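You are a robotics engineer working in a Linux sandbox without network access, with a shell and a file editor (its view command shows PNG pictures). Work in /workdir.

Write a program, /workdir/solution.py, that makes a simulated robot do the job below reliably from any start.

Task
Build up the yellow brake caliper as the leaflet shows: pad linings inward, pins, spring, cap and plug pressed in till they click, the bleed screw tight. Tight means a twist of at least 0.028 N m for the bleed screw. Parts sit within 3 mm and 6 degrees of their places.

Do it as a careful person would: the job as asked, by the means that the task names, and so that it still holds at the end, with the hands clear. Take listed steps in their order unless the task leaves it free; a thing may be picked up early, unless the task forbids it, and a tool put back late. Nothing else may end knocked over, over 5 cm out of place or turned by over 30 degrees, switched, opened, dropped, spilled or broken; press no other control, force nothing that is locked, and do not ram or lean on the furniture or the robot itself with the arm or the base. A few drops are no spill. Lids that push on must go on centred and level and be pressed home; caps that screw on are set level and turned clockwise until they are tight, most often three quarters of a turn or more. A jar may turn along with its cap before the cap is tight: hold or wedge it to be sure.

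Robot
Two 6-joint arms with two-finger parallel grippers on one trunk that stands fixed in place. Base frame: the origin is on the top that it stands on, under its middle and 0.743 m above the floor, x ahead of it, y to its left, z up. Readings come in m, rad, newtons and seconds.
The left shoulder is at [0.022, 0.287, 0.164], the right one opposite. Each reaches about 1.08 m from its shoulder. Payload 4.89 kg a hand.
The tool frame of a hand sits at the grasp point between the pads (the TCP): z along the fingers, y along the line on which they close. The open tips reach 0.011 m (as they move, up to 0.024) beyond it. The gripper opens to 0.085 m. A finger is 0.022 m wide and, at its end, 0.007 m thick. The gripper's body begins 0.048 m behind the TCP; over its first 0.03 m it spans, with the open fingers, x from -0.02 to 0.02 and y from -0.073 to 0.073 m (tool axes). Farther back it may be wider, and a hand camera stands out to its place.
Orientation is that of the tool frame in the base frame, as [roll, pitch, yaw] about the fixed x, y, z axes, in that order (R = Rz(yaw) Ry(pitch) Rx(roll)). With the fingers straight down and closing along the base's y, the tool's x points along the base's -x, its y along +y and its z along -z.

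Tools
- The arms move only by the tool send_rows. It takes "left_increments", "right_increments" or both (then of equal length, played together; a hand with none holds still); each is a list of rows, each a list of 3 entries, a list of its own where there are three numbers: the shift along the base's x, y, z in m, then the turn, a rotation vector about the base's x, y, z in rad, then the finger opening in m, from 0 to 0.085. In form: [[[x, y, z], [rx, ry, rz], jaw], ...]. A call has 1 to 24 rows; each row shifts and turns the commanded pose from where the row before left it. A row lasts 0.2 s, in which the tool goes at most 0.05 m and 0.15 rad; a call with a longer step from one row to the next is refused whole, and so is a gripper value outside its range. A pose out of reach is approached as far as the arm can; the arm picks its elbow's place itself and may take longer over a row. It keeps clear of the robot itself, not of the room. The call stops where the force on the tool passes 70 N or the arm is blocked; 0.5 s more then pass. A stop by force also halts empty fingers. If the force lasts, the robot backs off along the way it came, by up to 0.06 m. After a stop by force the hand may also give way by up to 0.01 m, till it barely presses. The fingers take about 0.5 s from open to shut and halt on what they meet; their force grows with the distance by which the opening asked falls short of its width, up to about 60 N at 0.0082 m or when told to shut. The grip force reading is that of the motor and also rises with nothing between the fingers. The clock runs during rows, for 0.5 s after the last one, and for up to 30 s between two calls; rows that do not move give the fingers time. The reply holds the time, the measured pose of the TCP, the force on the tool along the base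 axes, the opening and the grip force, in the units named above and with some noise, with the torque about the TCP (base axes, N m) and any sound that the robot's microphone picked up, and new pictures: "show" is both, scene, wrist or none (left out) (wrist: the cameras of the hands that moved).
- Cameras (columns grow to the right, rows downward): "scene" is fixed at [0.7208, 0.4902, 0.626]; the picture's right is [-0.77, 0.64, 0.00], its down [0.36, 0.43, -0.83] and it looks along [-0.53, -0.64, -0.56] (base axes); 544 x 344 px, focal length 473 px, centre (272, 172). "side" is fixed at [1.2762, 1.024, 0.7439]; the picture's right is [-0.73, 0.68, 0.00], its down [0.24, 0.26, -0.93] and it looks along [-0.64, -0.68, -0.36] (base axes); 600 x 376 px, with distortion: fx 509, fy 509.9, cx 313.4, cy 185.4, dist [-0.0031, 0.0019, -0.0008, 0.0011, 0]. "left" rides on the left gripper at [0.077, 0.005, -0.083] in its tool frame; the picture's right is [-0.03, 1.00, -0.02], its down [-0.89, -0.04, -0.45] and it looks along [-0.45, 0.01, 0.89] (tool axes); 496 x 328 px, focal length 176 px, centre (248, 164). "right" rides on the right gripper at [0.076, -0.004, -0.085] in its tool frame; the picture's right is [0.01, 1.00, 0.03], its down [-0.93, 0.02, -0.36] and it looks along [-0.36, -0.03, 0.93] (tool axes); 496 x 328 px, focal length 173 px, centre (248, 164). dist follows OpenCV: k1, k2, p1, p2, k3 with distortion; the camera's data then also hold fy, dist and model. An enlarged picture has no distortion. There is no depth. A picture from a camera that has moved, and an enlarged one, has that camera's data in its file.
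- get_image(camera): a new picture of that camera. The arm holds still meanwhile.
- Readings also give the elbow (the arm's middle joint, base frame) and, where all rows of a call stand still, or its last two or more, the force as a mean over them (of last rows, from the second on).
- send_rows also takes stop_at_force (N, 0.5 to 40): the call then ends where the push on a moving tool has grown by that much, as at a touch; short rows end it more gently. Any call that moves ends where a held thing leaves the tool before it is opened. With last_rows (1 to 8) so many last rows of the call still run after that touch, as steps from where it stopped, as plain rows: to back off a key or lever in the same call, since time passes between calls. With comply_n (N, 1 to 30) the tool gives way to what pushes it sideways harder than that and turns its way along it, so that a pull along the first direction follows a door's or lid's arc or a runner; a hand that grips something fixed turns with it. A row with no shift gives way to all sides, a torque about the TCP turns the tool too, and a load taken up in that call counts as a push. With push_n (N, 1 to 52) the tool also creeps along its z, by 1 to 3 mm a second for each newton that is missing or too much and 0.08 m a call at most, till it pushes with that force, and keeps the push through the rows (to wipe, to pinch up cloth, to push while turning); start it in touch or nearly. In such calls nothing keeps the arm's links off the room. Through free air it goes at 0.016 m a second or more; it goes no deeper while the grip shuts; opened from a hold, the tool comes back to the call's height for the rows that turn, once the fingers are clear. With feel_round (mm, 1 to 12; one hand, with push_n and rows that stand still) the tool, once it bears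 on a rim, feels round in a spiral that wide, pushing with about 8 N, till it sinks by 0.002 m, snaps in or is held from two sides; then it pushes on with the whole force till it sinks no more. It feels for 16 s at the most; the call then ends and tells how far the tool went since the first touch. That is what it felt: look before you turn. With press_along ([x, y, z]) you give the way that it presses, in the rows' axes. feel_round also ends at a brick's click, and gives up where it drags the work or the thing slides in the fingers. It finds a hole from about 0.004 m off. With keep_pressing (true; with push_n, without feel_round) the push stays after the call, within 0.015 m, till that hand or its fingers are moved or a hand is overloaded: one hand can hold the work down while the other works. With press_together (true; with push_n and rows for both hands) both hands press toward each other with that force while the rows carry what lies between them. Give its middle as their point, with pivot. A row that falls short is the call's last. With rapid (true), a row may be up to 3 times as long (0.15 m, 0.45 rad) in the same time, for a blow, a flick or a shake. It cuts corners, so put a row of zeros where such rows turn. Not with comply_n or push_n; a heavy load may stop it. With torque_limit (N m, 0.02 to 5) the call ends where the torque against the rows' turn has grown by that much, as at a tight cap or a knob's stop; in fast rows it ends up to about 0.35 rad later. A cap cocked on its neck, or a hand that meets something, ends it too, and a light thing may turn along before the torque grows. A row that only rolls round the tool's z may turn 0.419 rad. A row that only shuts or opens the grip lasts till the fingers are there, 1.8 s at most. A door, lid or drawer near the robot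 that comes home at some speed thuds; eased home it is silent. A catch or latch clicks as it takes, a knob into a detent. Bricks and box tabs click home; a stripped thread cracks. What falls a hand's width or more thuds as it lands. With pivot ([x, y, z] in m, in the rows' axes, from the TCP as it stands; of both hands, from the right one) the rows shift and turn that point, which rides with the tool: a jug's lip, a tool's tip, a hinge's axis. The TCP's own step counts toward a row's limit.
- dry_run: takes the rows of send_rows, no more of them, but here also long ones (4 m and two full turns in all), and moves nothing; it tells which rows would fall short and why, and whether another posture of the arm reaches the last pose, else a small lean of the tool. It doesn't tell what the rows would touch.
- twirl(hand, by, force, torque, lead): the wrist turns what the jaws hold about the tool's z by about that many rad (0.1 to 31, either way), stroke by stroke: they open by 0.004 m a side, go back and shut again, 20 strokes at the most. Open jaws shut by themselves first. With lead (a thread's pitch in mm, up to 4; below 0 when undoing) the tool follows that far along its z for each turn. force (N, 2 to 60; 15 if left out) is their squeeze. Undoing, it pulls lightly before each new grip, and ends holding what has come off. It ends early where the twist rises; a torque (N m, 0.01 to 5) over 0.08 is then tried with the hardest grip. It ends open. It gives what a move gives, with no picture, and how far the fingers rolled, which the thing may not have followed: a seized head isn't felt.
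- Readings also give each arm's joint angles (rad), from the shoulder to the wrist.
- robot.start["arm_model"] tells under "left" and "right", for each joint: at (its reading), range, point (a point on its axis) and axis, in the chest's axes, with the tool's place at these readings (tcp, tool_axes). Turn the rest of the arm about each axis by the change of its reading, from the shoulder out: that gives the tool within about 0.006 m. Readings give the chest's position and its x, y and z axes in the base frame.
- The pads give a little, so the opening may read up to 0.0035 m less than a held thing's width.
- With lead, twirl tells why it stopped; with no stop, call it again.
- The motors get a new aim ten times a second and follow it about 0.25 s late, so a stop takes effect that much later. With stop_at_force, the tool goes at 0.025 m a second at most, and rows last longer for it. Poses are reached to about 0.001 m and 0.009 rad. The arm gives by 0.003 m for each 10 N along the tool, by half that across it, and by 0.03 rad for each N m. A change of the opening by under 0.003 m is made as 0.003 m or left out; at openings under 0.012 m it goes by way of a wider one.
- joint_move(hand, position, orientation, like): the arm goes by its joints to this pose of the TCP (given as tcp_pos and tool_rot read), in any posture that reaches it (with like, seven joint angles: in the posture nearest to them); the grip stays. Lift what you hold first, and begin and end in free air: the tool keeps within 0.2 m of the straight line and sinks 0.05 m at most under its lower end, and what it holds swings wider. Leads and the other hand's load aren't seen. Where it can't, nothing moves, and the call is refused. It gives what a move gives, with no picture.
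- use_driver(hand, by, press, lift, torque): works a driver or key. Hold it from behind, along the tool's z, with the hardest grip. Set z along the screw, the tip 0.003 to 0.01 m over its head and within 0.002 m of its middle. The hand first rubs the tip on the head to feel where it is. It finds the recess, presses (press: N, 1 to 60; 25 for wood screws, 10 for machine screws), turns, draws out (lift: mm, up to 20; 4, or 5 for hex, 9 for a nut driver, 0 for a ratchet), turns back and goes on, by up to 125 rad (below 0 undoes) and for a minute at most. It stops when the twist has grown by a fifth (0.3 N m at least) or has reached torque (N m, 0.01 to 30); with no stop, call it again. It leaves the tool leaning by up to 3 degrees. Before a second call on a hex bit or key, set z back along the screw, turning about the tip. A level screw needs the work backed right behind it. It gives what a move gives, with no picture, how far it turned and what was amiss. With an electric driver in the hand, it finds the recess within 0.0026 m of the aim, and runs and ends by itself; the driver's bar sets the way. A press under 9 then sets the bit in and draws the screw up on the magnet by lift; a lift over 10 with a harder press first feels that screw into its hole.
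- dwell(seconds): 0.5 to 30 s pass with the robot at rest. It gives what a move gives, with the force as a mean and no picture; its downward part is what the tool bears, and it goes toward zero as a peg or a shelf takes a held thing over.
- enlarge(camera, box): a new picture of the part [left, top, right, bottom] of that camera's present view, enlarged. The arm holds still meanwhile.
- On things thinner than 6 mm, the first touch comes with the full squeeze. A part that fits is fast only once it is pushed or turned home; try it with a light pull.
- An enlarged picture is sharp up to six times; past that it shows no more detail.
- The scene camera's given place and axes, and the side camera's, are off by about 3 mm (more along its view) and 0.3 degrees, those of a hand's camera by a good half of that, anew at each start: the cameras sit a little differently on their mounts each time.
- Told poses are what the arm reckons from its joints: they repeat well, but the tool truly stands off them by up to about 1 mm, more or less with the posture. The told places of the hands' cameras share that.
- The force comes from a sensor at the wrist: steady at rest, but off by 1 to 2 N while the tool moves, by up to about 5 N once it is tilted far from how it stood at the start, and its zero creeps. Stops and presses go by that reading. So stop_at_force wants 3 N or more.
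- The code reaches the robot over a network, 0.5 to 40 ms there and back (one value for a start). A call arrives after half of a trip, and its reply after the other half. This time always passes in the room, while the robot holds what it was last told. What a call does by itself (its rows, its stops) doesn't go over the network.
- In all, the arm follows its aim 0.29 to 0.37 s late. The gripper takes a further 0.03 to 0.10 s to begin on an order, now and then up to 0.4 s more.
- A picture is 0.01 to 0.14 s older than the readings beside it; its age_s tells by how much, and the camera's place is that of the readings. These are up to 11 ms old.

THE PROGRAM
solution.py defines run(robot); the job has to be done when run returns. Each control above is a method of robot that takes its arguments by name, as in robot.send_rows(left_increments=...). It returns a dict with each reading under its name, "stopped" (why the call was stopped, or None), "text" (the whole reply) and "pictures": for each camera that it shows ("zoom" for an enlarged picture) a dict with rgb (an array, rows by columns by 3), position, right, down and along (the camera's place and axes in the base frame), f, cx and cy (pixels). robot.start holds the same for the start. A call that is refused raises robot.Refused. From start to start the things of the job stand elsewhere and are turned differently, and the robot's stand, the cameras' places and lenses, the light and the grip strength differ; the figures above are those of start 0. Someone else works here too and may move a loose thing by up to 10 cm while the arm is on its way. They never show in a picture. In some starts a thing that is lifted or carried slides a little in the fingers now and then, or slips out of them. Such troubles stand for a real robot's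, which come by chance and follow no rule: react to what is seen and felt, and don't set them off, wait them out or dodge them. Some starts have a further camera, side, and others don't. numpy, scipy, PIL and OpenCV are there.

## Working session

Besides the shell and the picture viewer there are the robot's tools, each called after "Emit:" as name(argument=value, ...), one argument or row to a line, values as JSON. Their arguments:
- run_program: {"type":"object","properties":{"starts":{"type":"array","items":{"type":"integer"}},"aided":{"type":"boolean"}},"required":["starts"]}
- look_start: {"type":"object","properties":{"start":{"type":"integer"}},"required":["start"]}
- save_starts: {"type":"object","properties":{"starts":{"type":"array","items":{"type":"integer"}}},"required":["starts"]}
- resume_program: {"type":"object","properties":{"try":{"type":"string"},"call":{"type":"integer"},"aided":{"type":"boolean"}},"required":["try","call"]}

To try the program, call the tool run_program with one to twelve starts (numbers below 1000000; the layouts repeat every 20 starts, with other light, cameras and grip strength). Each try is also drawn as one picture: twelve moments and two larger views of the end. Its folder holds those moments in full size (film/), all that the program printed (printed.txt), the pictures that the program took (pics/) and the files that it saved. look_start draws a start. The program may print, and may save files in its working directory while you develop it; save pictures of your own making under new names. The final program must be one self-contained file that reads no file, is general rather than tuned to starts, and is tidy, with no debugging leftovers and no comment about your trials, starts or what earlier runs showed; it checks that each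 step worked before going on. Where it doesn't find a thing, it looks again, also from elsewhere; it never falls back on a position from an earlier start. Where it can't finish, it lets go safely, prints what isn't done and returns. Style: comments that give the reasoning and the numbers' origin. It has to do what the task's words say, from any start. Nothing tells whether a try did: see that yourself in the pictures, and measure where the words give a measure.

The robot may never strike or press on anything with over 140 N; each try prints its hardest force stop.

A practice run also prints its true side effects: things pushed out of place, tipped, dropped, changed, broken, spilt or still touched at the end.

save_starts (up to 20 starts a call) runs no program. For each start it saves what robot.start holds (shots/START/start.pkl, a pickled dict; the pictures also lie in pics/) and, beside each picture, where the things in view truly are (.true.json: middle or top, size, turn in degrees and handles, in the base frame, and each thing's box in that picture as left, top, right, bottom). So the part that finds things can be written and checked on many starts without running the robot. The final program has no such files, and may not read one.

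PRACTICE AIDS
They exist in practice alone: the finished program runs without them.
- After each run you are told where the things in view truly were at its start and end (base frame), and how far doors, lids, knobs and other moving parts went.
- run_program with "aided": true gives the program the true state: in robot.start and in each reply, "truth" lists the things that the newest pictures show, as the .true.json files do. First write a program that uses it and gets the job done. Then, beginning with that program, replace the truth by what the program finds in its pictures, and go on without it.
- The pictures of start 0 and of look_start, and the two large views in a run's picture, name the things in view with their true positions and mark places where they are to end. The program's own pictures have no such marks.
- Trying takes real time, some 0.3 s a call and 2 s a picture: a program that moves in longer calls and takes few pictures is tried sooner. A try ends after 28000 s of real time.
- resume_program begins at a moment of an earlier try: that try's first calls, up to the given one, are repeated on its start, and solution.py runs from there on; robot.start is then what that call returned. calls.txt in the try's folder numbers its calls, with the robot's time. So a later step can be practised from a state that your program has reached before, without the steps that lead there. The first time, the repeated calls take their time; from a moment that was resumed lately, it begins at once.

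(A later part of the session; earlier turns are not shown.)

Emit:
run_program(
  starts=[81,82,83,84,85,86,87,88,89,91,92,94],
)

```text
start 81: the program ran to its end; ended at 505 s after 398 calls; force stops 0; side effects: none; picture: runs/040_start81/film.png
truly, at the start (base frame, m): caliper pad middle [0.505, -0.252, 0.044], turned 100.0 degrees; caliper pad middle [0.437, -0.264, 0.044], turned 100.0 degrees; pad pin middle [0.455, 0.154, 0.026], turned 91.0 degrees; pad pin middle [0.455, 0.203, 0.026], turned 91.0 degrees; pad spring middle [0.358, -0.312, 0.007], turned 87.0 degrees; bleed screw middle [0.404, 0.251, 0.018], turned 59.0 degrees; dust cap middle [0.471, 0.238, 0.021], turned 76.0 degrees; inlet plug middle [0.403, 0.3, 0.015], turned -172.0 degrees; small parts block middle [0.448, 0.227, 0.01], turned 91.0 degrees; pad rack middle [0.471, -0.258, 0.008], turned 100.0 degrees; leaflet middle [0.209, 0.017, 0.129], turned 96.0 degrees
truly, at the end (base frame, m): caliper pad middle [0.483, -0.054, 0.064], turned 97.0 degrees; caliper pad middle [0.52, -0.05, 0.064], turned -83.0 degrees; pad pin middle [0.505, -0.028, 0.092], turned 97.0 degrees; pad pin middle [0.51, -0.075, 0.092], turned 97.0 degrees; pad spring middle [0.502, -0.052, 0.102], turned 97.0 degrees; bleed screw middle [0.45, -0.003, 0.103], turned 73.0 degrees; dust cap middle [0.45, -0.003, 0.115], turned 50.0 degrees; inlet plug middle [0.463, -0.112, 0.1], turned 179.0 degrees
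real 480 s, cpu 45, 86 pictures, 221 MB

start 82: the program ran to its end; ended at 492 s after 403 calls; force stops 0; side effects: none; picture: runs/040_start82/film.png
truly, at the start (base frame, m): caliper pad middle [0.452, -0.355, 0.044], turned 127.0 degrees; caliper pad middle [0.399, -0.395, 0.044], turned 127.0 degrees; pad pin middle [0.564, 0.041, 0.026], turned 125.0 degrees; pad pin middle [0.537, 0.08, 0.026], turned 125.0 degrees; pad spring middle [0.376, -0.259, 0.008], turned 113.0 degrees; bleed screw middle [0.47, 0.092, 0.019], turned 55.0 degrees; dust cap middle [0.506, 0.131, 0.021], turned 46.0 degrees; inlet plug middle [0.443, 0.131, 0.016], turned 153.0 degrees; pad rack middle [0.426, -0.375, 0.009], turned 127.0 degrees; leaflet middle [0.175, -0.053, 0.12], turned 88.0 degrees; small parts block middle [0.519, 0.097, 0.011], turned 125.0 degrees
truly, at the end (base frame, m): caliper pad middle [0.45, -0.153, 0.063], turned 91.0 degrees; caliper pad middle [0.487, -0.152, 0.063], turned -89.0 degrees; pad pin middle [0.475, -0.175, 0.09], turned 91.0 degrees; pad pin middle [0.474, -0.129, 0.09], turned 91.0 degrees; pad spring middle [0.468, -0.152, 0.1], turned 91.0 degrees; bleed screw middle [0.423, -0.1, 0.101], turned -136.0 degrees; dust cap middle [0.423, -0.1, 0.113], turned 32.0 degrees; inlet plug middle [0.425, -0.207, 0.098], turned 119.0 degrees
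real 464 s, cpu 49, 89 pictures, 224 MB

start 83: the program ran to its end; ended at 710 s after 543 calls; force stops 0; side effects: none; picture: runs/040_start83/film.png
truly, at the start (base frame, m): caliper pad middle [0.066, 0.225, 0.047], turned -52.0 degrees; caliper pad middle [0.12, 0.266, 0.047], turned -52.0 degrees; pad pin middle [0.129, -0.152, 0.029], turned -78.0 degrees; pad pin middle [0.139, -0.2, 0.029], turned -78.0 degrees; pad spring middle [0.265, 0.158, 0.01], turned -86.0 degrees; bleed screw middle [0.198, -0.237, 0.021], turned -24.0 degrees; dust cap middle [0.107, -0.25, 0.024], turned -46.0 degrees; inlet plug middle [0.208, -0.285, 0.018], turned -5.0 degrees; leaflet middle [0.494, 0.128, 0.13], turned -103.0 degrees; pad rack middle [0.093, 0.245, 0.012], turned -52.0 degrees
truly, at the end (base frame, m): caliper pad middle [0.113, 0.049, 0.066], turned 95.0 degrees; caliper pad middle [0.152, 0.052, 0.066], turned -85.0 degrees; pad pin middle [0.124, 0.073, 0.094], turned -85.0 degrees; pad pin middle [0.129, 0.027, 0.094], turned -85.0 degrees; pad spring middle [0.132, 0.051, 0.104], turned -85.0 degrees; bleed screw middle [0.182, 0.0, 0.105], turned -67.0 degrees; dust cap middle [0.182, 0.0, 0.118], turned -32.0 degrees; inlet plug middle [0.172, 0.109, 0.102], turned 19.0 degrees
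second pin: the fingers missed it
second pin: the fingers missed it
bleed screw: its thread has not taken
real 684 s, cpu 72, 115 pictures, 228 MB

start 84: the program ran to its end; ended at 543 s after 453 calls; force stops 0; side effects: none; picture: runs/040_start84/film.png
truly, at the start (base frame, m): caliper pad middle [0.182, -0.267, 0.045], turned -98.0 degrees; caliper pad middle [0.116, -0.258, 0.045], turned -98.0 degrees; pad pin middle [0.095, 0.166, 0.028], turned 97.0 degrees; pad pin middle [0.089, 0.213, 0.028], turned 97.0 degrees; pad spring middle [0.03, -0.254, 0.009], turned 91.0 degrees; dust cap middle [0.128, 0.26, 0.022], turned 99.0 degrees; inlet plug middle [0.029, 0.301, 0.017], turned -125.0 degrees; pad rack middle [0.149, -0.263, 0.01], turned 82.0 degrees
truly, at the end (base frame, m): caliper pad middle [0.117, -0.042, 0.064], turned 93.0 degrees; caliper pad middle [0.153, -0.041, 0.064], turned -87.0 degrees; pad pin middle [0.143, -0.064, 0.091], turned 93.0 degrees; pad pin middle [0.14, -0.019, 0.091], turned 93.0 degrees; pad spring middle [0.135, -0.042, 0.101], turned 93.0 degrees; bleed screw middle [0.089, 0.009, 0.102], turned -148.0 degrees; dust cap middle [0.089, 0.009, 0.114], turned 99.0 degrees; inlet plug middle [0.095, -0.097, 0.099], turned -159.0 degrees
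real 531 s, cpu 54, 117 pictures, 230 MB

start 85: the program ran to its end; ended at 541 s after 432 calls; force stops 0; side effects: none; picture: runs/040_start85/film.png
truly, at the start (base frame, m): caliper pad middle [0.513, -0.416, 0.045], turned 80.0 degrees; caliper pad middle [0.446, -0.405, 0.045], turned 80.0 degrees; pad pin middle [0.531, 0.084, 0.027], turned 91.0 degrees; pad pin middle [0.529, 0.132, 0.027], turned 91.0 degrees; pad spring middle [0.346, -0.381, 0.009], turned 85.0 degrees; bleed screw middle [0.478, 0.18, 0.019], turned 103.0 degrees; dust cap middle [0.562, 0.166, 0.022], turned -71.0 degrees; inlet plug middle [0.477, 0.228, 0.017], turned -113.0 degrees; pad rack middle [0.479, -0.41, 0.01], turned 80.0 degrees; leaflet middle [0.284, 0.026, 0.12], turned 77.0 degrees; small parts block middle [0.523, 0.156, 0.012], turned 91.0 degrees
truly, at the end (base frame, m): caliper pad middle [0.469, -0.128, 0.065], turned 87.0 degrees; caliper pad middle [0.507, -0.13, 0.065], turned -93.0 degrees; pad pin middle [0.493, -0.153, 0.093], turned 87.0 degrees; pad pin middle [0.495, -0.106, 0.093], turned 86.0 degrees; pad spring middle [0.488, -0.129, 0.102], turned 86.0 degrees; bleed screw middle [0.447, -0.072, 0.104], turned -172.0 degrees; dust cap middle [0.447, -0.072, 0.116], turned -105.0 degrees; inlet plug middle [0.44, -0.181, 0.101], turned -141.0 degrees
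spring: it is no longer where it was seen
real 512 s, cpu 56, 95 pictures, 227 MB

start 86: the program ran to its end; ended at 591 s after 489 calls; force stops 0; side effects: none; picture: runs/040_start86/film.png
truly, at the start (base frame, m): caliper pad middle [0.054, 0.135, 0.044], turned 90.0 degrees; caliper pad middle [0.123, 0.135, 0.044], turned 90.0 degrees; pad pin middle [0.221, -0.234, 0.025], turned -83.0 degrees; pad pin middle [0.227, -0.283, 0.025], turned -83.0 degrees; pad spring middle [0.194, 0.23, 0.006], turned -93.0 degrees; bleed screw middle [0.284, -0.326, 0.017], turned -40.0 degrees; dust cap middle [0.198, -0.328, 0.02], turned -157.0 degrees; inlet plug middle [0.29, -0.376, 0.015], turned -92.0 degrees; leaflet middle [0.44, -0.158, 0.129], turned -90.0 degrees
truly, at the end (base frame, m): caliper pad middle [0.114, -0.051, 0.064], turned 89.0 degrees; caliper pad middle [0.154, -0.052, 0.064], turned -91.0 degrees; pad pin middle [0.128, -0.076, 0.092], turned -91.0 degrees; pad pin middle [0.129, -0.028, 0.092], turned -91.0 degrees; pad spring middle [0.134, -0.052, 0.102], turned -90.0 degrees; bleed screw middle [0.179, -0.108, 0.103], turned -15.0 degrees; dust cap middle [0.179, -0.108, 0.116], turned -142.0 degrees; inlet plug middle [0.181, 0.003, 0.1], turned -100.0 degrees
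real 548 s, cpu 55, 96 pictures, 220 MB

start 87: the program ran to its end; ended at 841 s after 1073 calls; force stops 0; side effects: none; picture: runs/040_start87/film.png
truly, at the start (base frame, m): caliper pad middle [0.51, -0.217, 0.042], turned 116.0 degrees; caliper pad middle [0.449, -0.247, 0.042], turned 116.0 degrees; pad pin middle [0.307, 0.134, 0.024], turned 126.0 degrees; pad pin middle [0.279, 0.173, 0.024], turned 126.0 degrees; pad spring middle [0.312, -0.215, 0.005], turned 114.0 degrees; bleed screw middle [0.21, 0.183, 0.016], turned -77.0 degrees; dust cap middle [0.265, 0.249, 0.019], turned -33.0 degrees; inlet plug middle [0.181, 0.222, 0.013], turned -127.0 degrees; pad rack middle [0.48, -0.232, 0.006], turned 116.0 degrees; leaflet middle [0.176, -0.267, 0.121], turned 125.0 degrees; small parts block middle [0.259, 0.189, 0.008], turned 126.0 degrees
truly, at the end (base frame, m): caliper pad middle [0.329, -0.041, 0.061], turned 130.0 degrees; caliper pad middle [0.357, -0.017, 0.061], turned -49.0 degrees; pad pin middle [0.362, -0.042, 0.089], turned 131.0 degrees; pad pin middle [0.332, -0.007, 0.089], turned 130.0 degrees; pad spring middle [0.343, -0.029, 0.099], turned 131.0 degrees; bleed screw middle [0.293, -0.008, 0.094], turned -94.0 degrees; dust cap middle [0.265, 0.249, 0.019], turned -33.0 degrees; inlet plug middle [0.181, 0.222, 0.013], turned -127.0 degrees
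spring: the fingers missed it
bleed screw: the fingers lost its hexagon
bleed screw: it is no longer where it was seen
bleed screw: it is no longer where it was seen
bleed screw: it was not found
bleed screw: it is no longer where it was seen
bleed screw: it was not found
bleed screw: neither hand has room to take it
bleed screw: it is no longer where it was seen
bleed screw: it is no longer where it was seen
bleed screw: it is no longer where it was seen
bleed screw: it was not found
bleed screw: it is no longer where it was seen
Stopped: the bleed screw is not in after 12 attempts. Not fitted: bleed screw, inlet plug, dust cap
real 911 s, cpu 199, 583 pictures, 243 MB

start 88: the program ran to its end; ended at 539 s after 428 calls; force stops 0; side effects: none; picture: runs/040_start88/film.png
truly, at the start (base frame, m): caliper pad middle [0.505, -0.363, 0.05], turned 139.0 degrees; caliper pad middle [0.46, -0.415, 0.05], turned 139.0 degrees; pad pin middle [0.516, 0.032, 0.032], turned 74.0 degrees; pad pin middle [0.529, 0.08, 0.032], turned 74.0 degrees; pad spring middle [0.301, -0.373, 0.013], turned 84.0 degrees; bleed screw middle [0.494, 0.141, 0.024], turned 89.0 degrees; dust cap middle [0.578, 0.101, 0.026], turned -30.0 degrees; inlet plug middle [0.507, 0.189, 0.021], turned 172.0 degrees; small parts block middle [0.53, 0.105, 0.016], turned 74.0 degrees; pad rack middle [0.483, -0.389, 0.014], turned 139.0 degrees; leaflet middle [0.279, -0.018, 0.141], turned 84.0 degrees
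truly, at the end (base frame, m): caliper pad middle [0.512, -0.157, 0.07], turned -95.0 degrees; caliper pad middle [0.472, -0.153, 0.07], turned 85.0 degrees; pad pin middle [0.497, -0.179, 0.098], turned 85.0 degrees; pad pin middle [0.5, -0.131, 0.098], turned 85.0 degrees; pad spring middle [0.492, -0.154, 0.108], turned 86.0 degrees; bleed screw middle [0.451, -0.095, 0.109], turned 165.0 degrees; dust cap middle [0.451, -0.095, 0.122], turned -37.0 degrees; inlet plug middle [0.442, -0.206, 0.106], turned 123.0 degrees
real 494 s, cpu 49, 90 pictures, 225 MB

start 89: the program ran to its end; ended at 550 s after 418 calls; force stops 0; side effects: none; picture: runs/040_start89/film.png
truly, at the start (base frame, m): caliper pad middle [0.43, -0.36, 0.05], turned -109.0 degrees; caliper pad middle [0.374, -0.32, 0.05], turned -110.0 degrees; pad pin middle [0.418, 0.061, 0.032], turned 73.0 degrees; pad pin middle [0.432, 0.107, 0.032], turned 73.0 degrees; pad spring middle [0.269, -0.348, 0.013], turned 77.0 degrees; bleed screw middle [0.399, 0.168, 0.024], turned -125.0 degrees; dust cap middle [0.466, 0.173, 0.026], turned -142.0 degrees; inlet plug middle [0.414, 0.215, 0.021], turned -49.0 degrees; pad rack middle [0.399, -0.35, 0.014], turned 71.0 degrees; small parts block middle [0.434, 0.132, 0.016], turned 73.0 degrees; leaflet middle [0.189, -0.033, 0.133], turned 92.0 degrees
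truly, at the end (base frame, m): caliper pad middle [0.429, -0.158, 0.069], turned 88.0 degrees; caliper pad middle [0.467, -0.158, 0.069], turned -92.0 degrees; pad pin middle [0.454, -0.136, 0.097], turned 88.0 degrees; pad pin middle [0.453, -0.182, 0.097], turned 88.0 degrees; pad spring middle [0.448, -0.159, 0.106], turned 87.0 degrees; bleed screw middle [0.405, -0.103, 0.108], turned 26.0 degrees; dust cap middle [0.405, -0.103, 0.12], turned -155.0 degrees; inlet plug middle [0.401, -0.211, 0.105], turned -93.0 degrees
real 517 s, cpu 48, 79 pictures, 225 MB

start 91: the program ran to its end; ended at 577 s after 473 calls; force stops 0; side effects: none; picture: runs/040_start91/film.png
truly, at the start (base frame, m): caliper pad middle [0.529, -0.451, 0.046], turned 70.0 degrees; caliper pad middle [0.466, -0.428, 0.046], turned 70.0 degrees; pad pin middle [0.588, 0.034, 0.028], turned 95.0 degrees; pad pin middle [0.584, 0.082, 0.028], turned 95.0 degrees; pad spring middle [0.237, -0.337, 0.01], turned 58.0 degrees; bleed screw middle [0.532, 0.125, 0.021], turned -14.0 degrees; dust cap middle [0.584, 0.119, 0.023], turned 30.0 degrees; inlet plug middle [0.528, 0.172, 0.018], turned 32.0 degrees; small parts block middle [0.577, 0.105, 0.013], turned 95.0 degrees; pad rack middle [0.497, -0.439, 0.011], turned 70.0 degrees; leaflet middle [0.293, -0.021, 0.131], turned 82.0 degrees
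truly, at the end (base frame, m): caliper pad middle [0.505, -0.16, 0.065], turned -96.0 degrees; caliper pad middle [0.468, -0.155, 0.065], turned 83.0 degrees; pad pin middle [0.49, -0.18, 0.092], turned 83.0 degrees; pad pin middle [0.495, -0.135, 0.092], turned 84.0 degrees; pad spring middle [0.486, -0.157, 0.102], turned 83.0 degrees; bleed screw middle [0.449, -0.1, 0.103], turned -101.0 degrees; dust cap middle [0.449, -0.1, 0.115], turned 8.0 degrees; inlet plug middle [0.437, -0.205, 0.1], turned -10.0 degrees
spring: the fingers missed it
spring: the left arm has no free way to [ 0.498 -0.159  0.17 ]
real 545 s, cpu 63, 99 pictures, 229 MB

start 92: the program ran to its end; ended at 1349 s after 1794 calls; force stops 0; side effects: bc pin1 on the floor; picture: runs/040_start92/film.png
truly, at the start (base frame, m): caliper pad middle [0.526, -0.31, 0.046], turned 82.0 degrees; caliper pad middle [0.459, -0.301, 0.046], turned 82.0 degrees; pad pin middle [0.496, 0.098, 0.029], turned 117.0 degrees; pad pin middle [0.474, 0.14, 0.029], turned 117.0 degrees; pad spring middle [0.332, -0.318, 0.01], turned 81.0 degrees; bleed screw middle [0.409, 0.16, 0.021], turned 135.0 degrees; dust cap middle [0.47, 0.167, 0.023], turned -22.0 degrees; inlet plug middle [0.386, 0.203, 0.018], turned 63.0 degrees; pad rack middle [0.493, -0.306, 0.011], turned 82.0 degrees; small parts block middle [0.458, 0.159, 0.013], turned 117.0 degrees; leaflet middle [0.182, -0.029, 0.127], turned 103.0 degrees
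truly, at the end (base frame, m): caliper pad middle [0.455, -0.09, 0.065], turned 96.0 degrees; caliper pad middle [0.492, -0.087, 0.065], turned -84.0 degrees; pad pin middle [0.482, -0.111, 0.093], turned 96.0 degrees; pad pin middle [0.542, 0.386, -0.739], turned 46.0 degrees; pad spring middle [0.332, -0.318, 0.01], turned 81.0 degrees; bleed screw middle [0.409, 0.161, 0.021], turned 135.0 degrees; dust cap middle [0.47, 0.167, 0.023], turned -22.0 degrees; inlet plug middle [0.387, 0.203, 0.018], turned 63.0 degrees
back pad: stopped in row 5 (right hand): the held thing left the tool; the commanded pose is now the measured one
second pin: it snags on its way in
second pin: stopped in row 8 (right hand): the held thing left the tool; the commanded pose is now the measured one
second pin: it is no longer where it was seen
second pin: it is no longer where it was seen
second pin: neither hand has room to take it
second pin: the fingers missed it
second pin: neither hand has room to take it
second pin: neither hand has room to take it
second pin: the fingers missed it
second pin: the fingers missed it
second pin: it is no longer where it was seen
second pin: neither hand has room to take it
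Stopped: the second pin is not in after 12 attempts. Not fitted: second pin, spring, bleed screw, inlet plug, dust cap
real 1556 s, cpu 430, 1230 pictures, 318 MB

start 94: the program ran to its end; ended at 464 s after 388 calls; force stops 0; side effects: none; picture: runs/040_start94/film.png
truly, at the start (base frame, m): caliper pad middle [0.523, -0.248, 0.049], turned 66.0 degrees; caliper pad middle [0.462, -0.221, 0.049], turned 66.0 degrees; pad pin middle [0.419, 0.177, 0.031], turned 60.0 degrees; pad pin middle [0.443, 0.218, 0.031], turned 60.0 degrees; pad spring middle [0.378, -0.22, 0.013], turned 101.0 degrees; bleed screw middle [0.424, 0.284, 0.023], turned -19.0 degrees; dust cap middle [0.494, 0.238, 0.026], turned 46.0 degrees; inlet plug middle [0.448, 0.325, 0.021], turned 86.0 degrees; pad rack middle [0.493, -0.235, 0.014], turned 66.0 degrees; small parts block middle [0.45, 0.242, 0.016], turned 60.0 degrees
truly, at the end (base frame, m): caliper pad middle [0.45, -0.027, 0.068], turned 93.0 degrees; caliper pad middle [0.488, -0.025, 0.068], turned -88.0 degrees; pad pin middle [0.475, -0.003, 0.095], turned 93.0 degrees; pad pin middle [0.476, -0.048, 0.095], turned 92.0 degrees; pad spring middle [0.469, -0.026, 0.105], turned 92.0 degrees; bleed screw middle [0.423, 0.026, 0.106], turned 167.0 degrees; dust cap middle [0.423, 0.026, 0.118], turned 32.0 degrees; inlet plug middle [0.427, -0.081, 0.103], turned 57.0 degrees
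real 471 s, cpu 48, 90 pictures, 220 MB
```

```bash
cd /workdir && grep -n "PLAN\|PRINT\|MEASURE" runs/040_start87/trace.txt | cut -c1-170 | sed -n 9,20p; cat dev/tr.sh
```

```text
417: 196.0 MEASURE second pin fast [-0.4  0.3 -0. ] 0.6
433: 201.5 PLAN spring left   lean 0 cost 0.00 short 0.000 [[1.0, 0.67, 0.03, -1.74], [0.75, 0.51, 0.12, -1.68]]
444: 216.4 PRINT spring: the fingers missed it
472: 218.3 PLAN spring left   lean 0 cost 0.00 short 0.000 [[1.0, 0.74, 0.03, -1.72], [0.75, 0.51, 0.12, -1.68]]
507: 245.5 MEASURE spring fast [-0.   0.1  0.1] 0.1
508: 245.5 PLAN bleed screw right   lean 0 cost 0.00 short 0.000 [[1.11, 0.61, 0.04, 1.01], [0.79, 0.44, 0.12, -1.49]]
584: 301.2 PRINT bleed screw: the fingers lost its hexagon
642: 308.6 PLAN bleed screw right   lean 0 cost 0.00 short 0.000 [[1.1, 0.61, 0.04, -0.05], [0.79, 0.44, 0.12, -1.49]]
651: 311.9 PRINT bleed screw: it is no longer where it was seen
663: 314.0 PLAN bleed screw right   lean 0 cost 0.00 short 0.000 [[1.11, 0.6, 0.04, -1.09], [0.79, 0.44, 0.12, -1.49]]
672: 317.7 PRINT bleed screw: it is no longer where it was seen
1096: 424.3 PRINT bleed screw: it was not found
#!/bin/bash
# tr.sh run from to [width]: compact trace lines (from/to: line numbers or /regex/)
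d=$(ls -d /workdir/runs/*$1 | tail -1)
sed -n "$2,$3p" $d/trace.txt | sed -E "s/\{'stop_at_force': ([0-9.]+)\}/S\1/; s/install //; s/, /,/g; s/ s[01]\.[0-9]{3}//; s/'//g; s/-0\.0([],])/0\1/g; s/([[,])0\.0([],])/\10\2/g; s/\{stopped: .?stopped in row ([0-9]+) \([a-z]+ hand\): the (force on the tool changed|torque grew)[^}]*(got\"|measured one)/{STOP\1/; s/([0-9]\.[0-9]{3})[0-9e-]+/\1/g" | cut -c1-${4:-170}
```

```bash
cd /workdir && grep -n "PLAN\|PRINT\|MEASURE" runs/040_start92/trace.txt | cut -c1-170 | sed -n 1,22p
```

```text
38:  11.7 PLAN back pad right   lean 0 cost 0.00 short 0.000 [[-0.06, 0.45, 0.09, -1.48], [0.43, 0.49, 0.11, -1.25]]
63:  54.2 PRINT back pad: stopped in row 5 (right hand): the held thing left the tool; the commanded pose is now the measured one
71:  55.8 PLAN back pad right   lean 0 cost 0.00 short 0.000 [[-0.05, 0.46, 0.09, 1.66], [0.43, 0.49, 0.11, 1.9]]
123:  89.8 MEASURE back pad  [0.6 0.5 0.4] 1.8
124:  89.8 PLAN front pad right   lean 0 cost 0.00 short 0.000 [[-0.04, 0.39, 0.09, 1.68], [0.41, 0.53, 0.11, -1.27]]
175: 125.4 MEASURE front pad  [ 0.  -0.5  0.3] 0.2
204: 130.3 PLAN first pin right   lean 0 cost 0.00 short 0.000 [[0.66, 0.71, 0.04, 0.19], [0.35, 0.55, 0.11, 0.24]]
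269: 159.1 MEASURE first pin fast [-0.2  0.3 -0.1] 0.7
270: 159.1 PLAN second pin right   lean 0 cost 0.12 short 0.000 [[0.76, 0.64, 0.05, -2.84], [0.43, 0.57, 0.11, 0.32]]
355: 352.4 PRINT second pin: it snags on its way in
363: 354.6 PLAN second pin right   lean 0 cost 0.00 short 0.000 [[0.73, 0.72, 0.04, 0.25], [0.43, 0.57, 0.11, 0.32]]
378: 373.5 PRINT second pin: stopped in row 8 (right hand): the held thing left the tool; the commanded pose is now the measured one
934: 449.5 PLAN second pin left   lean 2 cost 0.40 short 0.000 [[-0.06, 0.56, 0.02, 1.63], [0.6, 0.65, 0.11, 0.71]]
955: 481.6 PRINT second pin: it is no longer where it was seen
1490: 565.9 PLAN second pin right   lean 2 cost 0.40 short 0.000 [[0.87, 0.81, 0.04, -1.17], [0.43, 0.57, 0.12, 0.32]]
1495: 572.1 PRINT second pin: it is no longer where it was seen
1929: 655.6 PRINT second pin: neither hand has room to take it
2398: 753.3 PLAN second pin left   lean 2 cost 0.40 short 0.000 [[-0.16, 0.55, 0.02, 1.52], [0.6, 0.65, 0.12, 0.71]]
2413: 777.0 PRINT second pin: the fingers missed it
2858: 851.2 PRINT second pin: neither hand has room to take it
3390: 954.0 PRINT second pin: neither hand has room to take it
3831:1033.0 PLAN second pin left   lean 2 cost 0.40 short 0.000 [[-0.06, 0.56, 0.02, 1.62], [0.6, 0.65, 0.12, 0.71]]
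```

```bash
cd /workdir && dev/tr.sh 040_start87 508 586 200
```

```text
 245.5 PLAN bleed screw right   lean 0 cost 0.00 short 0.000 [[1.11,0.61,0.04,1.01],[0.79,0.44,0.12,-1.49]]
 245.5  way left [ 0.75  0.51  0.17 -1.68] [ 0.75  0.27  0.6  -1.5 ] room [1. 1.] top 0.60 n 16
 251.1 make_way travel l 16  [166.8,137.8,600.0] F [0.4,-1.1,-0.6] gap 27.1 0.0 
 251.9 calibrate grip r 1  [269.8,-204.3,600.1] F [-0.3,1.2,-0.2] gap 85.1 0.1 
 251.9  way right [ 0.34  0.27  0.6  -1.5 ] [ 0.73  0.38  0.18 -1.63] room [1. 1.] top 0.57 n 15
 255.6 calibrate travel r 15  [253.2,-67.4,181.4] F [-0.1,-0.1,0] gap 85.1 0.0 
 255.6  way right [ 0.73  0.38  0.18 -1.62] [ 0.75  0.56  0.18 -1.61] room [1. 1.] top 0.18 n 7
 257.6 calibrate travel r 7  [381.4,60.5,182.1] F [-0.4,0.2,-0.3] gap 85.1 0.2 
 257.6  way right [ 0.75  0.56  0.18 -1.61] [0.62 0.55 0.18 1.41] room [1. 1.] top 0.18 n 24
 263.1 calibrate travel r 24  [430.1,10.4,181.5] F [-0.2,0.6,-0.5] gap 85.1 0.0 
 263.1  fit#333 calibrated_fit CALIPER [342.5,-28.5,-8.8] [0.1,0,130.5] d[0.4,-0.2,0] m0.66 n16379 [sc9,ri10,le11,si12,le21,le22,le23,le24,ri74,ri75,ri76,ri77]
 263.1  way right [0.62 0.55 0.18 1.4 ] [1.11 0.61 0.09 1.01] room [1. 1.] top 0.17 n 10
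 268.7 take travel r 10  [209.5,183.8,86.8] F [-0.4,0.1,-0.1] gap 20.8 0.0 
 268.7  fit#334 match_among SCREW [210.0,183.0,30.5] [0,0,103.3] d[0.7,-0.6,0] m0.88 n213 [ri78]
 268.7  fit#335 match_among SCREW [210.0,183.1,30.4] [0,0,147.6] d[0.7,-0.6,0] m0.65 n212 [ri78]
 268.7  fit#336 match_among SCREW [210.0,183.0,30.4] [0,0.0,126.4] d[0.7,-0.6,0] m0.61 n195 [ri78]
 268.7  fit#337 match_among SCREW [210.0,183.0,30.4] [0,0,103.3] d[-0.9,-0.6,0] m0.88 n213 [ri78]
 268.7  fit#338 match_among SCREW [210.1,183.1,30.4] [0,0,147.7] d[-0.8,-0.6,0] m0.65 n213 [ri78]
 268.7  fit#339 match_among SCREW [210.0,183.0,30.4] [0,0.0,126.3] d[-0.8,-0.6,0] m0.60 n195 [ri78]
 270.1 take settle r 3  [209.9,182.3,62.5] F [-0.2,0.8,0] gap 20.8 0.1 
 271.7 attempt take r 1 S7.0 [210.3,183.1,37.6] F [-0.2,0.6,0.2] gap 20.8 0.1 
 272.7 take grip r 1  [210.3,183.1,37.8] F [-0.5,0.6,0.3] gap 10.9 32.2 
 274.2 carry_in lift r 5  [210.4,183.3,72.4] F [-0.5,0.5,-0.9] gap 10.9 31.7 
 274.2  way right [1.11 0.61 0.07 1.4 ] [ 0.79  0.44  0.17 -1.49] room [1. 1.] top 0.17 n 20
 278.9 carry_in travel r 20  [272.7,-15.8,167.5] F [-0.1,0.9,-0.7] gap 10.9 31.6 
 280.1 attempt carry_in r 1 S7.0 [273.1,-16.0,151.2] F [-0.1,0.4,0.3] gap 10.9 31.9 
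 280.1  fit#340 close_look CALIPER [342.9,-28.8,-8.8] [0.1,0,130.4] d[0.4,-0.2,0] m0.77 n567 [ri79]
 280.1  fit#341 close_look CALIPER [343.0,-28.8,-8.1] [0.1,0,130.4] d[0.1,0,0.7] m0.69 n586 [sc80]
 280.1  fit#342 close_look CALIPER [342.4,-27.8,-8.5] [0.1,0,130.4] d[-0.5,1.0,0.3] m0.75 n855 [si81]
 280.1  fit#343 see_in_hand SCREW [0.7,-0.1,6.7] [-176.4,2.0,60.2] d[0.4,-0.1,-0.7] m0.47 n406 [ri79,sc80,si81]
 280.1  fit#344 <lambda> SCREW [0,-0.1,8.1] [162.4,-9.9,61.7] d[1.3,-0.1,0.1] m0.28 n368 [ri79,sc80,si81]
 280.1  fit#345 <lambda> SCREW [-0.5,-0.2,8.3] [173.7,-3.7,60.4] d[2.8,-0.2,0.8] m0.33 n369 [ri79,sc80,si81]
 280.1  fit#346 <lambda> SCREW [-3.8,-0.1,7.8] [-179.2,0.3,60.1] d[0.9,-0.1,0.4] m0.21 n401 [ri79,sc80,si81]
 280.1  fit#347 <lambda> SCREW [-6.4,-0.2,6.2] [-173.3,3.7,60.4] d[-0.3,-0.2,-1.2] m0.15 n388 [ri79,sc80,si81]
 280.1  fit#348 <lambda> SCREW [-7.1,-0.2,10.4] [-162.8,9.5,61.6] d[1.0,-0.2,2.6] m0.29 n413 [ri79,sc80,si81]
 280.1  fit#349 <lambda> SCREW [-5.0,-0.1,13.8] [163.0,-9.6,61.6] d[-3.7,-0.1,0.7] m0.26 n387 [ri79,sc80,si81]
 280.1  fit#350 <lambda> SCREW [-4.2,-0.1,14.2] [173.3,-3.9,60.4] d[-0.9,-0.1,1.8] m0.26 n412 [ri79,sc80,si81]
 280.1  fit#351 <lambda> SCREW [-3.8,-0.1,12.2] [-177.9,1.1,60.2] d[0.9,-0.1,-0.1] m0.38 n407 [ri79,sc80,si81]
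 280.1  fit#352 <lambda> SCREW [-4.4,-0.1,12.7] [-172.7,4.0,60.4] d[1.6,-0.1,0.3] m0.36 n424 [ri79,sc80,si81]
 280.1  fit#353 <lambda> SCREW [-7.4,-0.2,10.8] [-162.7,9.6,61.6] d[0.7,-0.2,-2.0] m0.28 n415 [ri79,sc80,si81]
 280.1  fit#354 <lambda> SCREW [3.3,-0.1,7.5] [163.6,-9.3,61.5] d[-0.4,-0.1,-0.6] m0.27 n356 [ri79,sc80,si81]
 280.1  fit#355 <lambda> SCREW [1.4,-0.1,6.2] [176.6,-2.0,60.2] d[-0.2,-0.1,-1.2] m0.50 n365 [ri79,sc80,si81]
 280.1  fit#356 <lambda> SCREW [0.7,-0.1,6.7] [-176.4,2.0,60.2] d[0.4,-0.1,-0.7] m0.47 n406 [ri79,sc80,si81]
 280.1  fit#357 <lambda> SCREW [0,-0.1,6.8] [-174.8,2.9,60.3] d[1.1,-0.1,-0.6] m0.43 n396 [ri79,sc80,si81]
 280.1  fit#358 <lambda> SCREW [-4.7,-0.2,7.1] [-163.9,8.9,61.4] d[-1.6,-0.2,-0.8] m0.26 n390 [ri79,sc80,si81]
 280.1  fit#359 <lambda> SCREW [4.8,0.1,14.7] [162.3,-10.0,61.7] d[1.1,0.1,1.7] m0.25 n393 [ri79,sc80,si81]
 280.1  fit#360 <lambda> SCREW [2.2,0,11.4] [173.1,-4.1,60.4] d[0.5,0,-1.1] m0.28 n399 [ri79,sc80,si81]
 280.1  fit#361 <lambda> SCREW [-2.0,-0.2,10.0] [-178.3,0.8,60.2] d[-2.3,-0.2,-2.3] m0.38 n395 [ri79,sc80,si81]
 280.1  fit#362 <lambda> SCREW [-3.9,-0.1,11.9] [-173.1,3.8,60.4] d[-2.8,-0.1,-0.4] m0.34 n427 [ri79,sc80,si81]
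 280.1  fit#363 <lambda> SCREW [-4.4,-0.1,11.4] [-162.1,9.9,61.7] d[-1.3,-0.1,-1.4] m0.28 n424 [ri79,sc80,si81]
 280.1  fit#364 <lambda> SCREW [9.7,0.1,9.6] [164.7,-8.7,61.3] d[1.0,0.1,1.5] m0.27 n376 [ri79,sc80,si81]
 280.1  fit#365 <lambda> SCREW [5.8,0.1,8.3] [172.6,-4.3,60.4] d[-0.9,0.1,0.9] m0.35 n391 [ri79,sc80,si81]
 280.1  fit#366 <lambda> SCREW [2.2,0,7.0] [-179.4,0.2,60.1] d[-3.1,0,-0.4] m0.37 n393 [ri79,sc80,si81]
 280.1  fit#367 <lambda> SCREW [4.4,0.3,7.4] [-172.4,4.2,60.4] d[0.5,0.3,0] m0.21 n365 [ri79,sc80,si81]
 280.1  fit#368 <lambda> SCREW [4.2,0.3,7.1] [-161.9,10.0,61.8] d[2.3,0.3,-0.7] m0.26 n381 [ri79,sc80,si81]
 280.1  fit#369 <lambda> SCREW [10.4,0,11.5] [161.6,-10.4,61.8] d[1.7,0,-1.5] m0.23 n390 [ri79,sc80,si81]
 280.1  fit#370 <lambda> SCREW [7.6,0.2,12.2] [172.7,-4.2,60.4] d[0.9,0.2,-0.3] m0.16 n381 [ri79,sc80,si81]
 280.1  fit#371 <lambda> SCREW [4.5,0.1,12.3] [179.1,-0.6,60.2] d[-0.8,0.1,-0.1] m0.19 n405 [ri79,sc80,si81]
 280.1  fit#372 <lambda> SCREW [6.7,-0.1,12.8] [-173.3,3.7,60.3] d[2.8,-0.1,0.4] m0.22 n424 [ri79,sc80,si81]
 280.1  fit#373 <lambda> SCREW [1.8,0,11.2] [-161.5,10.2,61.8] d[-0.1,0,-1.7] m0.20 n429 [ri79,sc80,si81]
 283.1 carry_in settle r 1  [273.6,-16.5,151.0] F [0.3,1.2,-0.4] gap 10.9 31.9 
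 284.3 attempt carry_in r 1 S7.0 [273.8,-16.3,134.0] F [-0.2,1.2,-0.1] gap 10.9 31.7 
 285.1 carry_in settle r 1  [273.8,-16.1,135.0] F [-0.2,0.7,-0.2] gap 10.9 31.9 
 285.9 carry_in settle r 1  [273.7,-16.1,135.0] F [-0.1,0.7,-0.1] gap 10.9 32.5 
 286.7 carry_in settle r 1  [273.5,-16.1,133.9] F [0.5,0.4,-0.2] gap 10.9 31.7 
 287.4 carry_in settle r 1  [273.6,-16.3,135.0] F [-0.1,0.9,0] gap 10.9 31.8 
 288.4 slide tare r 2  [273.5,-16.4,135.0] F [0,0.9,0] gap 10.9 32.2 
 289.6 carry_in slide r 4 S7.0 [273.6,-16.5,130.4] F [0.7,0.2,-0.1] gap 10.9 31.4 {STOP4}
 290.7 carry_in slide r 3 S7.0 [274.2,-17.0,129.3] F [0.2,0.7,-0.3] gap 10.9 32.7 {STOP3}
 294.2 tighten roll r 15 {pivot: [0.000,-0.000,-0.027],torque_limit: 0.085} [276.7,-17.6,129.7] F [-0.2,0.8,-0.8] gap 10.9 31.8 T -0.02 j 0.559 
 295.2 tighten grip r 1  [276.6,-17.8,129.7] F [0,0.7,-0.4] gap 20.5 0.2 T -0.01 j 0.56 
 297.0 tighten roll r 6  [276.9,-17.5,129.5] F [0.1,0.9,-0.5] gap 20.5 0.0 T -0.01 j -1.539 
 297.8 tighten settle r 1  [274.0,-16.5,128.3] F [0.3,0.5,-0.2] gap 20.5 0.2 T 0.0 j -1.487 
 298.8 tighten grip r 1  [274.1,-16.4,129.5] F [0,0.3,0.1] gap 5.3 0.0 T -0.02 j -1.487 
 299.8 let_go grip r 1  [274.1,-16.4,129.4] F [-0.1,0.3,0.1] gap 20.5 0.0 
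 301.2 put_away let_go r 4  [273.6,-16.9,179.1] F [-0.4,0.3,-1.1] gap 20.5 0.0 
 301.2 PRINT bleed screw: the fingers lost its hexagon
 301.2  way right [ 0.79  0.44  0.18 -1.49] [ 0.86  0.45  0.18 -1.49] room [1. 1.] top 0.18 n 3
 302.7 look_at travel r 3  [249.0,8.3,180.7] F [0,0.0,-0.3] gap 20.5 0.0 
```

```bash
cd /workdir && dev/tr.sh 040_start92 270 380 190
```

```text
 159.1 PLAN second pin right   lean 0 cost 0.12 short 0.000 [[0.76,0.64,0.05,-2.84],[0.43,0.57,0.11,0.32]]
 159.1  way right [0.35 0.55 0.16 0.25] [ 0.75  0.65  0.09 -2.85] room [1. 1.] top 0.16 n 28
 169.3 take travel r 24  [459.5,99.2,100.9] F [0.5,-0.4,-0.2] gap 18.9 0.0 
 170.7 take travel r 4  [444.8,124.6,93.9] F [0.9,0.6,0] gap 18.9 0.1 
 170.7  fit#168 match_among PIN [444.3,125.1,28.5] [0,0.0,25.6] d[0.2,1.0,0] m0.40 n224 [ri50]
 170.7  fit#169 match_among PIN [443.7,126.4,28.5] [0,0,27.1] d[-0.4,0.2,0] m0.45 n230 [ri50]
 171.9 take settle r 2  [440.1,124.5,69.8] F [-0.2,0.2,-0.2] gap 18.9 0.1 
 173.5 attempt take r 1 S7.0 [434.8,121.5,45.3] F [0.6,0.7,0.6] gap 18.9 0.1 
 174.6 take grip r 1  [434.9,121.5,45.2] F [0,0.8,0.8] gap 5.6 52.3 
 176.2 carry_in lift r 5  [434.7,121.4,80.8] F [-0.5,0.9,-1.2] gap 5.6 52.3 
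 176.2  way right [ 0.76  0.64  0.08 -2.86] [0.39 0.64 0.14 0.28] room [1. 1.] top 0.14 n 33
 182.2 carry_in travel r 24  [656.3,-13.3,128.8] F [0.2,-0.7,0.4] gap 5.1 52.7 
 184.6 carry_in travel r 9  [604.4,-50.9,140.2] F [-0.7,-0.4,-0.4] gap 5.1 52.5 
 185.8 attempt carry_in r 1 S7.0 [604.3,-50.7,125.3] F [-0.6,-0.3,0.4] gap 5.1 52.3 
 185.8  fit#170 close_look CALIPER [473.4,-88.6,-3.0] [0,0.0,96.1] d[-0.4,0.1,0] m0.59 n889 [ri51]
 185.8  fit#171 close_look CALIPER [474.0,-88.3,-2.6] [0,0.0,96.1] d[0.6,0.3,0.4] m0.67 n1159 [sc52]
 185.8  fit#172 close_look CALIPER [473.8,-87.6,-2.5] [0,0.0,96.1] d[0.4,1.0,0.4] m0.62 n1375 [si53]
 185.8  fit#173 see_in_hand PIN [12.8,0,14.4] [180.0,11.7,0.2] d[-0.6,0,0.1] m0.75 n449 [ri51,sc52,si53]
 187.2 carry_in settle r 1  [603.6,-51.6,125.2] F [-0.1,0,-0.3] gap 5.1 52.1 
 188.4 attempt carry_in r 1 S7.0 [603.3,-51.0,109.8] F [-0.7,0.1,-0.3] gap 5.1 53.1 
 189.3 carry_in settle r 1  [604.1,-51.4,109.6] F [-0.2,-0.1,-0.8] gap 5.1 52.0 
 190.1 carry_in settle r 1  [602.4,-52.1,109.8] F [-0.1,-0.1,-0.3] gap 5.1 52.6 
 191.0 carry_in settle r 1  [604.0,-51.4,108.4] F [-1.0,-0.1,0.3] gap 5.1 52.4 
 191.8 carry_in settle r 1  [603.9,-51.3,109.2] F [-0.8,0.2,-0.4] gap 5.1 52.3 
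 192.9 slide tare r 2  [604.0,-51.4,109.2] F [-0.8,0.2,-0.4] gap 5.1 52.4 
 194.1 carry_in slide r 18 S13.0 [600.0,-52.3,110.6] F [0.8,0.6,-0.1] gap 5.1 52.1 {STOP4}
 195.2 carry_in slide r 17 S13.0 [600.1,-52.0,109.5] F [-0.4,-0.6,-0.6] gap 5.1 52.6 {STOP3}
 196.4 carry_in slide r 17 S13.0 [600.1,-52.2,110.2] F [0.9,0,-0.3] gap 5.1 52.6 {STOP3}
 213.6 carry_in slide r 4 {push_n: 13.0,feel_round: 4,press_along: [-0.994,-0.106,0.000]} [598.9,-51.2,110.1] F [7.0,0.9,-0.1] gap 5.1 52.1 {the right tool went since the first touch: [-0.00
 214.4 slide ease r 1  [599.0,-51.2,109.7] F [3.6,-1.3,-0.7] gap 5.6 52.7 
 215.6 carry_in slide r 17 S13.0 [598.9,-51.4,110.7] F [0.4,-0.2,0.3] gap 5.6 52.1 {STOP3}
 232.9 carry_in slide r 4 {push_n: 13.0,feel_round: 4,press_along: [-0.994,-0.106,0.000]} [598.0,-50.7,110.2] F [7.2,0.6,-0.1] gap 5.6 52.4 {the right tool went since the first touch: [-0.00
 233.7 slide ease r 1  [598.0,-50.6,110.1] F [2.2,-0.4,0.2] gap 5.6 52.2 
 234.8 carry_in slide r 16 S13.0 [598.1,-51.1,110.2] F [1.1,-0.2,0.4] gap 5.6 52.3 {STOP3}
 235.8 attempt carry_in r 2  [602.9,-49.0,109.7] F [-1.0,-0.4,0.1] gap 5.6 52.2 
 237.3 attempt carry_in r 1 S7.0 [607.2,-51.7,125.1] F [-0.2,0.6,0.5] gap 5.6 52.2 
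 237.3  fit#174 close_look CALIPER [473.6,-88.8,-3.0] [0,0.0,96.1] d[0.2,-0.2,0] m0.54 n928 [ri54]
 237.3  fit#175 close_look CALIPER [473.9,-88.4,-2.7] [0,0.0,96.1] d[0.3,0.3,0.2] m0.69 n1177 [sc55]
 237.3  fit#176 close_look CALIPER [473.9,-88.1,-2.6] [0,0.0,96.1] d[0.3,0.7,0.4] m0.62 n1350 [si56]
 237.3  fit#177 see_in_hand PIN [11.1,-0.3,14.7] [179.9,11.8,0.1] d[-1.6,-0.3,0.4] m0.63 n393 [ri54,sc55,si56]
 239.1 attempt carry_in r 1 S7.0 [606.7,-51.0,109.4] F [-0.2,-0.1,0.3] gap 5.6 51.6 
 239.9 carry_in settle r 1  [605.8,-50.5,109.4] F [0.2,-0.2,-0.4] gap 5.6 52.3 
 241.0 slide tare r 2  [605.8,-50.5,109.4] F [0.2,-0.2,-0.2] gap 5.6 52.6 
 242.4 carry_in slide r 18 S13.0 [598.5,-52.1,110.5] F [0.5,0.2,0.4] gap 5.6 52.4 {STOP4}
 243.5 carry_in slide r 17 S13.0 [598.4,-51.7,109.9] F [0.4,0.3,0.7] gap 5.6 52.5 {STOP3}
 244.6 carry_in slide r 17 S13.0 [598.1,-52.1,110.3] F [0.1,-0.5,-0.1] gap 5.1 52.2 {STOP3}
 261.9 carry_in slide r 4 {push_n: 13.0,feel_round: 4,press_along: [-0.994,-0.106,0.000]} [597.0,-51.1,110.8] F [7.2,0.6,0.2] gap 5.6 52.3 {the right tool went since the first touch: [-0.001
 262.7 slide ease r 1  [597.1,-51.0,110.4] F [3.0,-1.7,1.1] gap 5.6 52.6 
 263.8 carry_in slide r 17 S13.0 [597.0,-51.0,110.8] F [1.0,0.1,-0.5] gap 5.6 52.5 {STOP3}
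 281.1 carry_in slide r 4 {push_n: 13.0,feel_round: 4,press_along: [-0.994,-0.106,0.000]} [595.5,-50.3,111.4] F [7.2,-0.6,0.1] gap 5.6 52.2 {the right tool went since the first touch: [-0.00
 281.9 slide ease r 1  [595.9,-50.5,110.6] F [2.9,-2.6,0.2] gap 5.6 52.6 
 283.0 carry_in slide r 16 S13.0 [595.8,-50.9,110.8] F [1.6,-0.4,-0.5] gap 5.6 52.5 {STOP3}
 284.1 attempt carry_in r 2  [605.4,-48.1,110.1] F [-0.9,-0.4,0] gap 5.6 52.5 
 285.4 attempt carry_in r 1 S7.0 [610.6,-51.0,125.5] F [-0.6,0.2,-0.1] gap 5.6 52.5 
 285.4  fit#178 close_look CALIPER [473.5,-88.6,-3.0] [0,0.0,96.1] d[-0.1,0.2,0] m0.53 n841 [ri57]
 285.4  fit#179 close_look CALIPER [474.0,-88.3,-2.6] [0,0.0,96.1] d[0.5,0.3,0.3] m0.69 n1185 [sc58]
 285.4  fit#180 close_look CALIPER [473.8,-87.7,-2.6] [0,0.0,96.1] d[0.2,0.9,0.4] m0.62 n1337 [si59]
 285.4  fit#181 see_in_hand PIN [11.5,-0.4,15.2] [179.9,11.9,0.1] d[0.4,-0.2,0.5] m0.69 n400 [ri57,sc58,si59]
 287.1 attempt carry_in r 1 S7.0 [609.7,-50.4,110.1] F [-0.2,-0.1,0.4] gap 5.6 52.8 
 288.0 carry_in settle r 1  [610.7,-50.0,109.9] F [-0.5,-0.3,0.1] gap 5.6 52.4 
 289.0 carry_in settle r 1  [609.5,-50.2,109.8] F [-0.5,0,0.1] gap 5.6 51.9 
 289.8 carry_in settle r 1  [610.4,-50.7,109.8] F [-0.4,0,0.3] gap 5.6 51.9 
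 290.6 carry_in settle r 1  [610.6,-49.7,110.5] F [-0.7,-0.1,-0.2] gap 5.6 52.6 
 291.5 carry_in settle r 1  [610.1,-50.8,110.3] F [-1.0,0,0.0] gap 5.6 52.5 
 292.3 carry_in settle r 1  [610.6,-49.7,110.2] F [-0.9,-0.2,0.7] gap 5.6 52.0 
 293.4 slide tare r 2  [610.6,-49.7,110.2] F [-0.8,-0.4,0.9] gap 5.6 52.0 
 295.0 carry_in slide r 19 S13.0 [596.8,-52.0,111.1] F [1.3,-0.4,0] gap 5.6 52.7 {STOP6}
 296.1 carry_in slide r 16 S13.0 [596.8,-51.7,110.6] F [0.4,-0.2,0.3] gap 5.6 52.1 {STOP3}
 297.2 carry_in slide r 16 S13.0 [596.7,-51.6,110.7] F [0.5,0.7,0.2] gap 5.6 52.2 {STOP3}
 314.4 carry_in slide r 4 {push_n: 13.0,feel_round: 4,press_along: [-0.994,-0.106,0.000]} [595.1,-52.0,110.5] F [7.3,0.3,0.4] gap 5.6 52.7 {the right tool went since the first touch: [-0.001
 315.3 slide ease r 1  [595.2,-51.7,109.7] F [0.4,-1.0,1.6] gap 5.6 52.5 
 316.4 carry_in slide r 16 S13.0 [595.4,-51.9,110.2] F [0.9,0.7,-0.1] gap 5.6 52.1 {STOP3}
 333.6 carry_in slide r 4 {push_n: 13.0,feel_round: 4,press_along: [-0.994,-0.106,0.000]} [594.4,-52.6,110.3] F [7.4,0.2,0.4] gap 5.6 51.4 {the right tool went since the first touch: [-0.001
 334.5 slide ease r 1  [594.8,-52.7,109.3] F [3.2,-0.7,3.0] gap 5.6 52.1 
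 335.6 carry_in slide r 16 S13.0 [594.4,-52.8,109.6] F [1.1,0.4,1.4] gap 5.6 52.0 {STOP3}
 337.0 attempt carry_in r 4  [610.4,-50.7,107.8] F [-1.1,-0.3,-0.3] gap 5.6 52.8 
 337.0  way right [0.39 0.65 0.11 0.28] [ 0.76  0.64  0.08 -2.84] room [1.   0.96] top 0.18 n 33
 343.0 put_away travel r 24  [474.2,92.4,181.1] F [1.3,-0.8,0.2] gap 5.1 52.2 
 345.4 put_away travel r 9  [436.7,119.3,80.8] F [0.2,0.2,0.3] gap 5.1 52.5 
 346.5 put_away settle r 2  [437.2,120.2,66.2] F [-0.7,0,0.0] gap 5.1 52.7 
 347.3 put_away settle r 1  [437.2,120.3,65.9] F [-1.3,0.3,0.1] gap 5.1 52.2 
 348.4 put_away tare r 2  [437.2,120.3,66.0] F [-0.8,0,-0.2] gap 5.1 52.4 
 349.9 attempt put_away r 1 S7.0 [436.7,120.5,45.1] F [-1.3,2.8,3.1] gap 5.6 52.0 
 350.9 let_go grip r 1  [436.4,120.2,43.2] F [-1.0,0.6,1.2] gap 18.9 0.7 
 352.4 put_away let_go r 4  [445.8,125.1,92.9] F [-0.8,0.3,-0.8] gap 18.9 0.0 
 352.4 PRINT second pin: it snags on its way in
 352.4  way right [ 0.75  0.65  0.09 -2.85] [ 0.78  0.66  0.19 -2.37] room [1. 1.] top 0.19 n 6
 354.6 look_at travel r 6  [440.0,140.4,186.6] F [-0.5,0.2,-0.1] gap 18.9 0.0 
 354.6  fit#182 follow BLOCK [458.6,159.4,-3.0] [0,0.0,117.2] d[0.7,0.1,0.1] m0.78 n480 [ri60]
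 354.6  fit#183 match_among PIN [501.6,155.0,28.5] [0,0,-152.9] d[0.2,0,0] m0.66 n90 [ri60]
 354.6  fit#184 match_among PIN [441.9,122.5,28.5] [0,0,25.8] d[0.3,0.5,0] m0.46 n91 [ri60]
 354.6  fit#185 match_among PIN [463.7,66.6,28.5] [0,0.0,27.0] d[0.1,0.3,0] m0.09 n104 [ri60]
 354.6  fit#186 match_among PIN [538.1,104.4,28.5] [0,0,-153.1] d[-0.2,0.8,0] m0.08 n104 [ri60]
 354.6 PLAN second pin right   lean 0 cost 0.00 short 0.000 [[0.73,0.72,0.04,0.25],[0.43,0.57,0.11,0.32]]
 354.6  way right [ 0.78  0.66  0.19 -2.37] [0.73 0.72 0.09 0.25] room [1. 1.] top 0.18 n 21
 361.6 take travel r 21  [512.2,160.1,94.3] F [-0.6,-0.1,0.8] gap 18.9 0.0 
 361.6  fit#187 match_among PIN [501.5,154.0,28.5] [0,0,-153.7] d[0,-1.0,0] m0.55 n223 [ri61]
 361.6  fit#188 match_among PIN [501.5,154.0,28.5] [0,0,-153.7] d[0,-1.0,0] m0.55 n223 [ri61]
 362.8 take settle r 2  [511.8,159.5,70.2] F [0.3,-0.2,0.7] gap 18.9 0.1 
 364.4 attempt take r 1 S7.0 [511.1,158.4,44.2] F [-0.3,-0.3,0.6] gap 18.9 0.0 
 365.2 take settle r 1  [512.9,159.0,45.1] F [0.1,-0.1,0.2] gap 18.9 0.1 
 366.1 take settle r 1  [511.8,159.6,45.1] F [0.8,0.1,-0.2] gap 18.9 0.0 
 367.1 take grip r 1  [511.8,159.7,45.1] F [0.4,0,0.4] gap 9.1 54.4 
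 368.8 carry_in lift r 5  [511.7,159.2,79.7] F [-0.1,0,-0.4] gap 9.1 54.1 
 368.8  way right [0.72 0.72 0.08 0.27] [0.39 0.64 0.14 0.28] room [1. 1.] top 0.14 n 10
 371.0 carry_in travel r 10  [594.2,-10.9,137.5] F [0.1,0,0.4] gap 0.0 44.3 {stopped: stopped in row 8 (right hand): the held thing left the tool; the commanded pose is now the measured one}
 372.1 let_go grip r 1  [594.3,-11.0,137.5] F [-0.2,0,0.3] gap 18.9 0.0 {heard: thud,thud,thud}
 373.5 put_away let_go r 4  [593.7,-11.7,187.6] F [0.2,0.1,-0.2] gap 18.9 0.2 
 373.5 PRINT second pin: stopped in row 8 (right hand): the held thing left the tool; the commanded pose is now the measured one
 373.5  way right [0.45 0.66 0.19 0.28] [0.45 0.65 0.19 0.45] room [1. 1.] top 0.19 n 3
 375.1 look_at travel r 3  [583.2,-18.4,187.3] F [0.1,0.3,0.4] gap 18.9 0.0 
```

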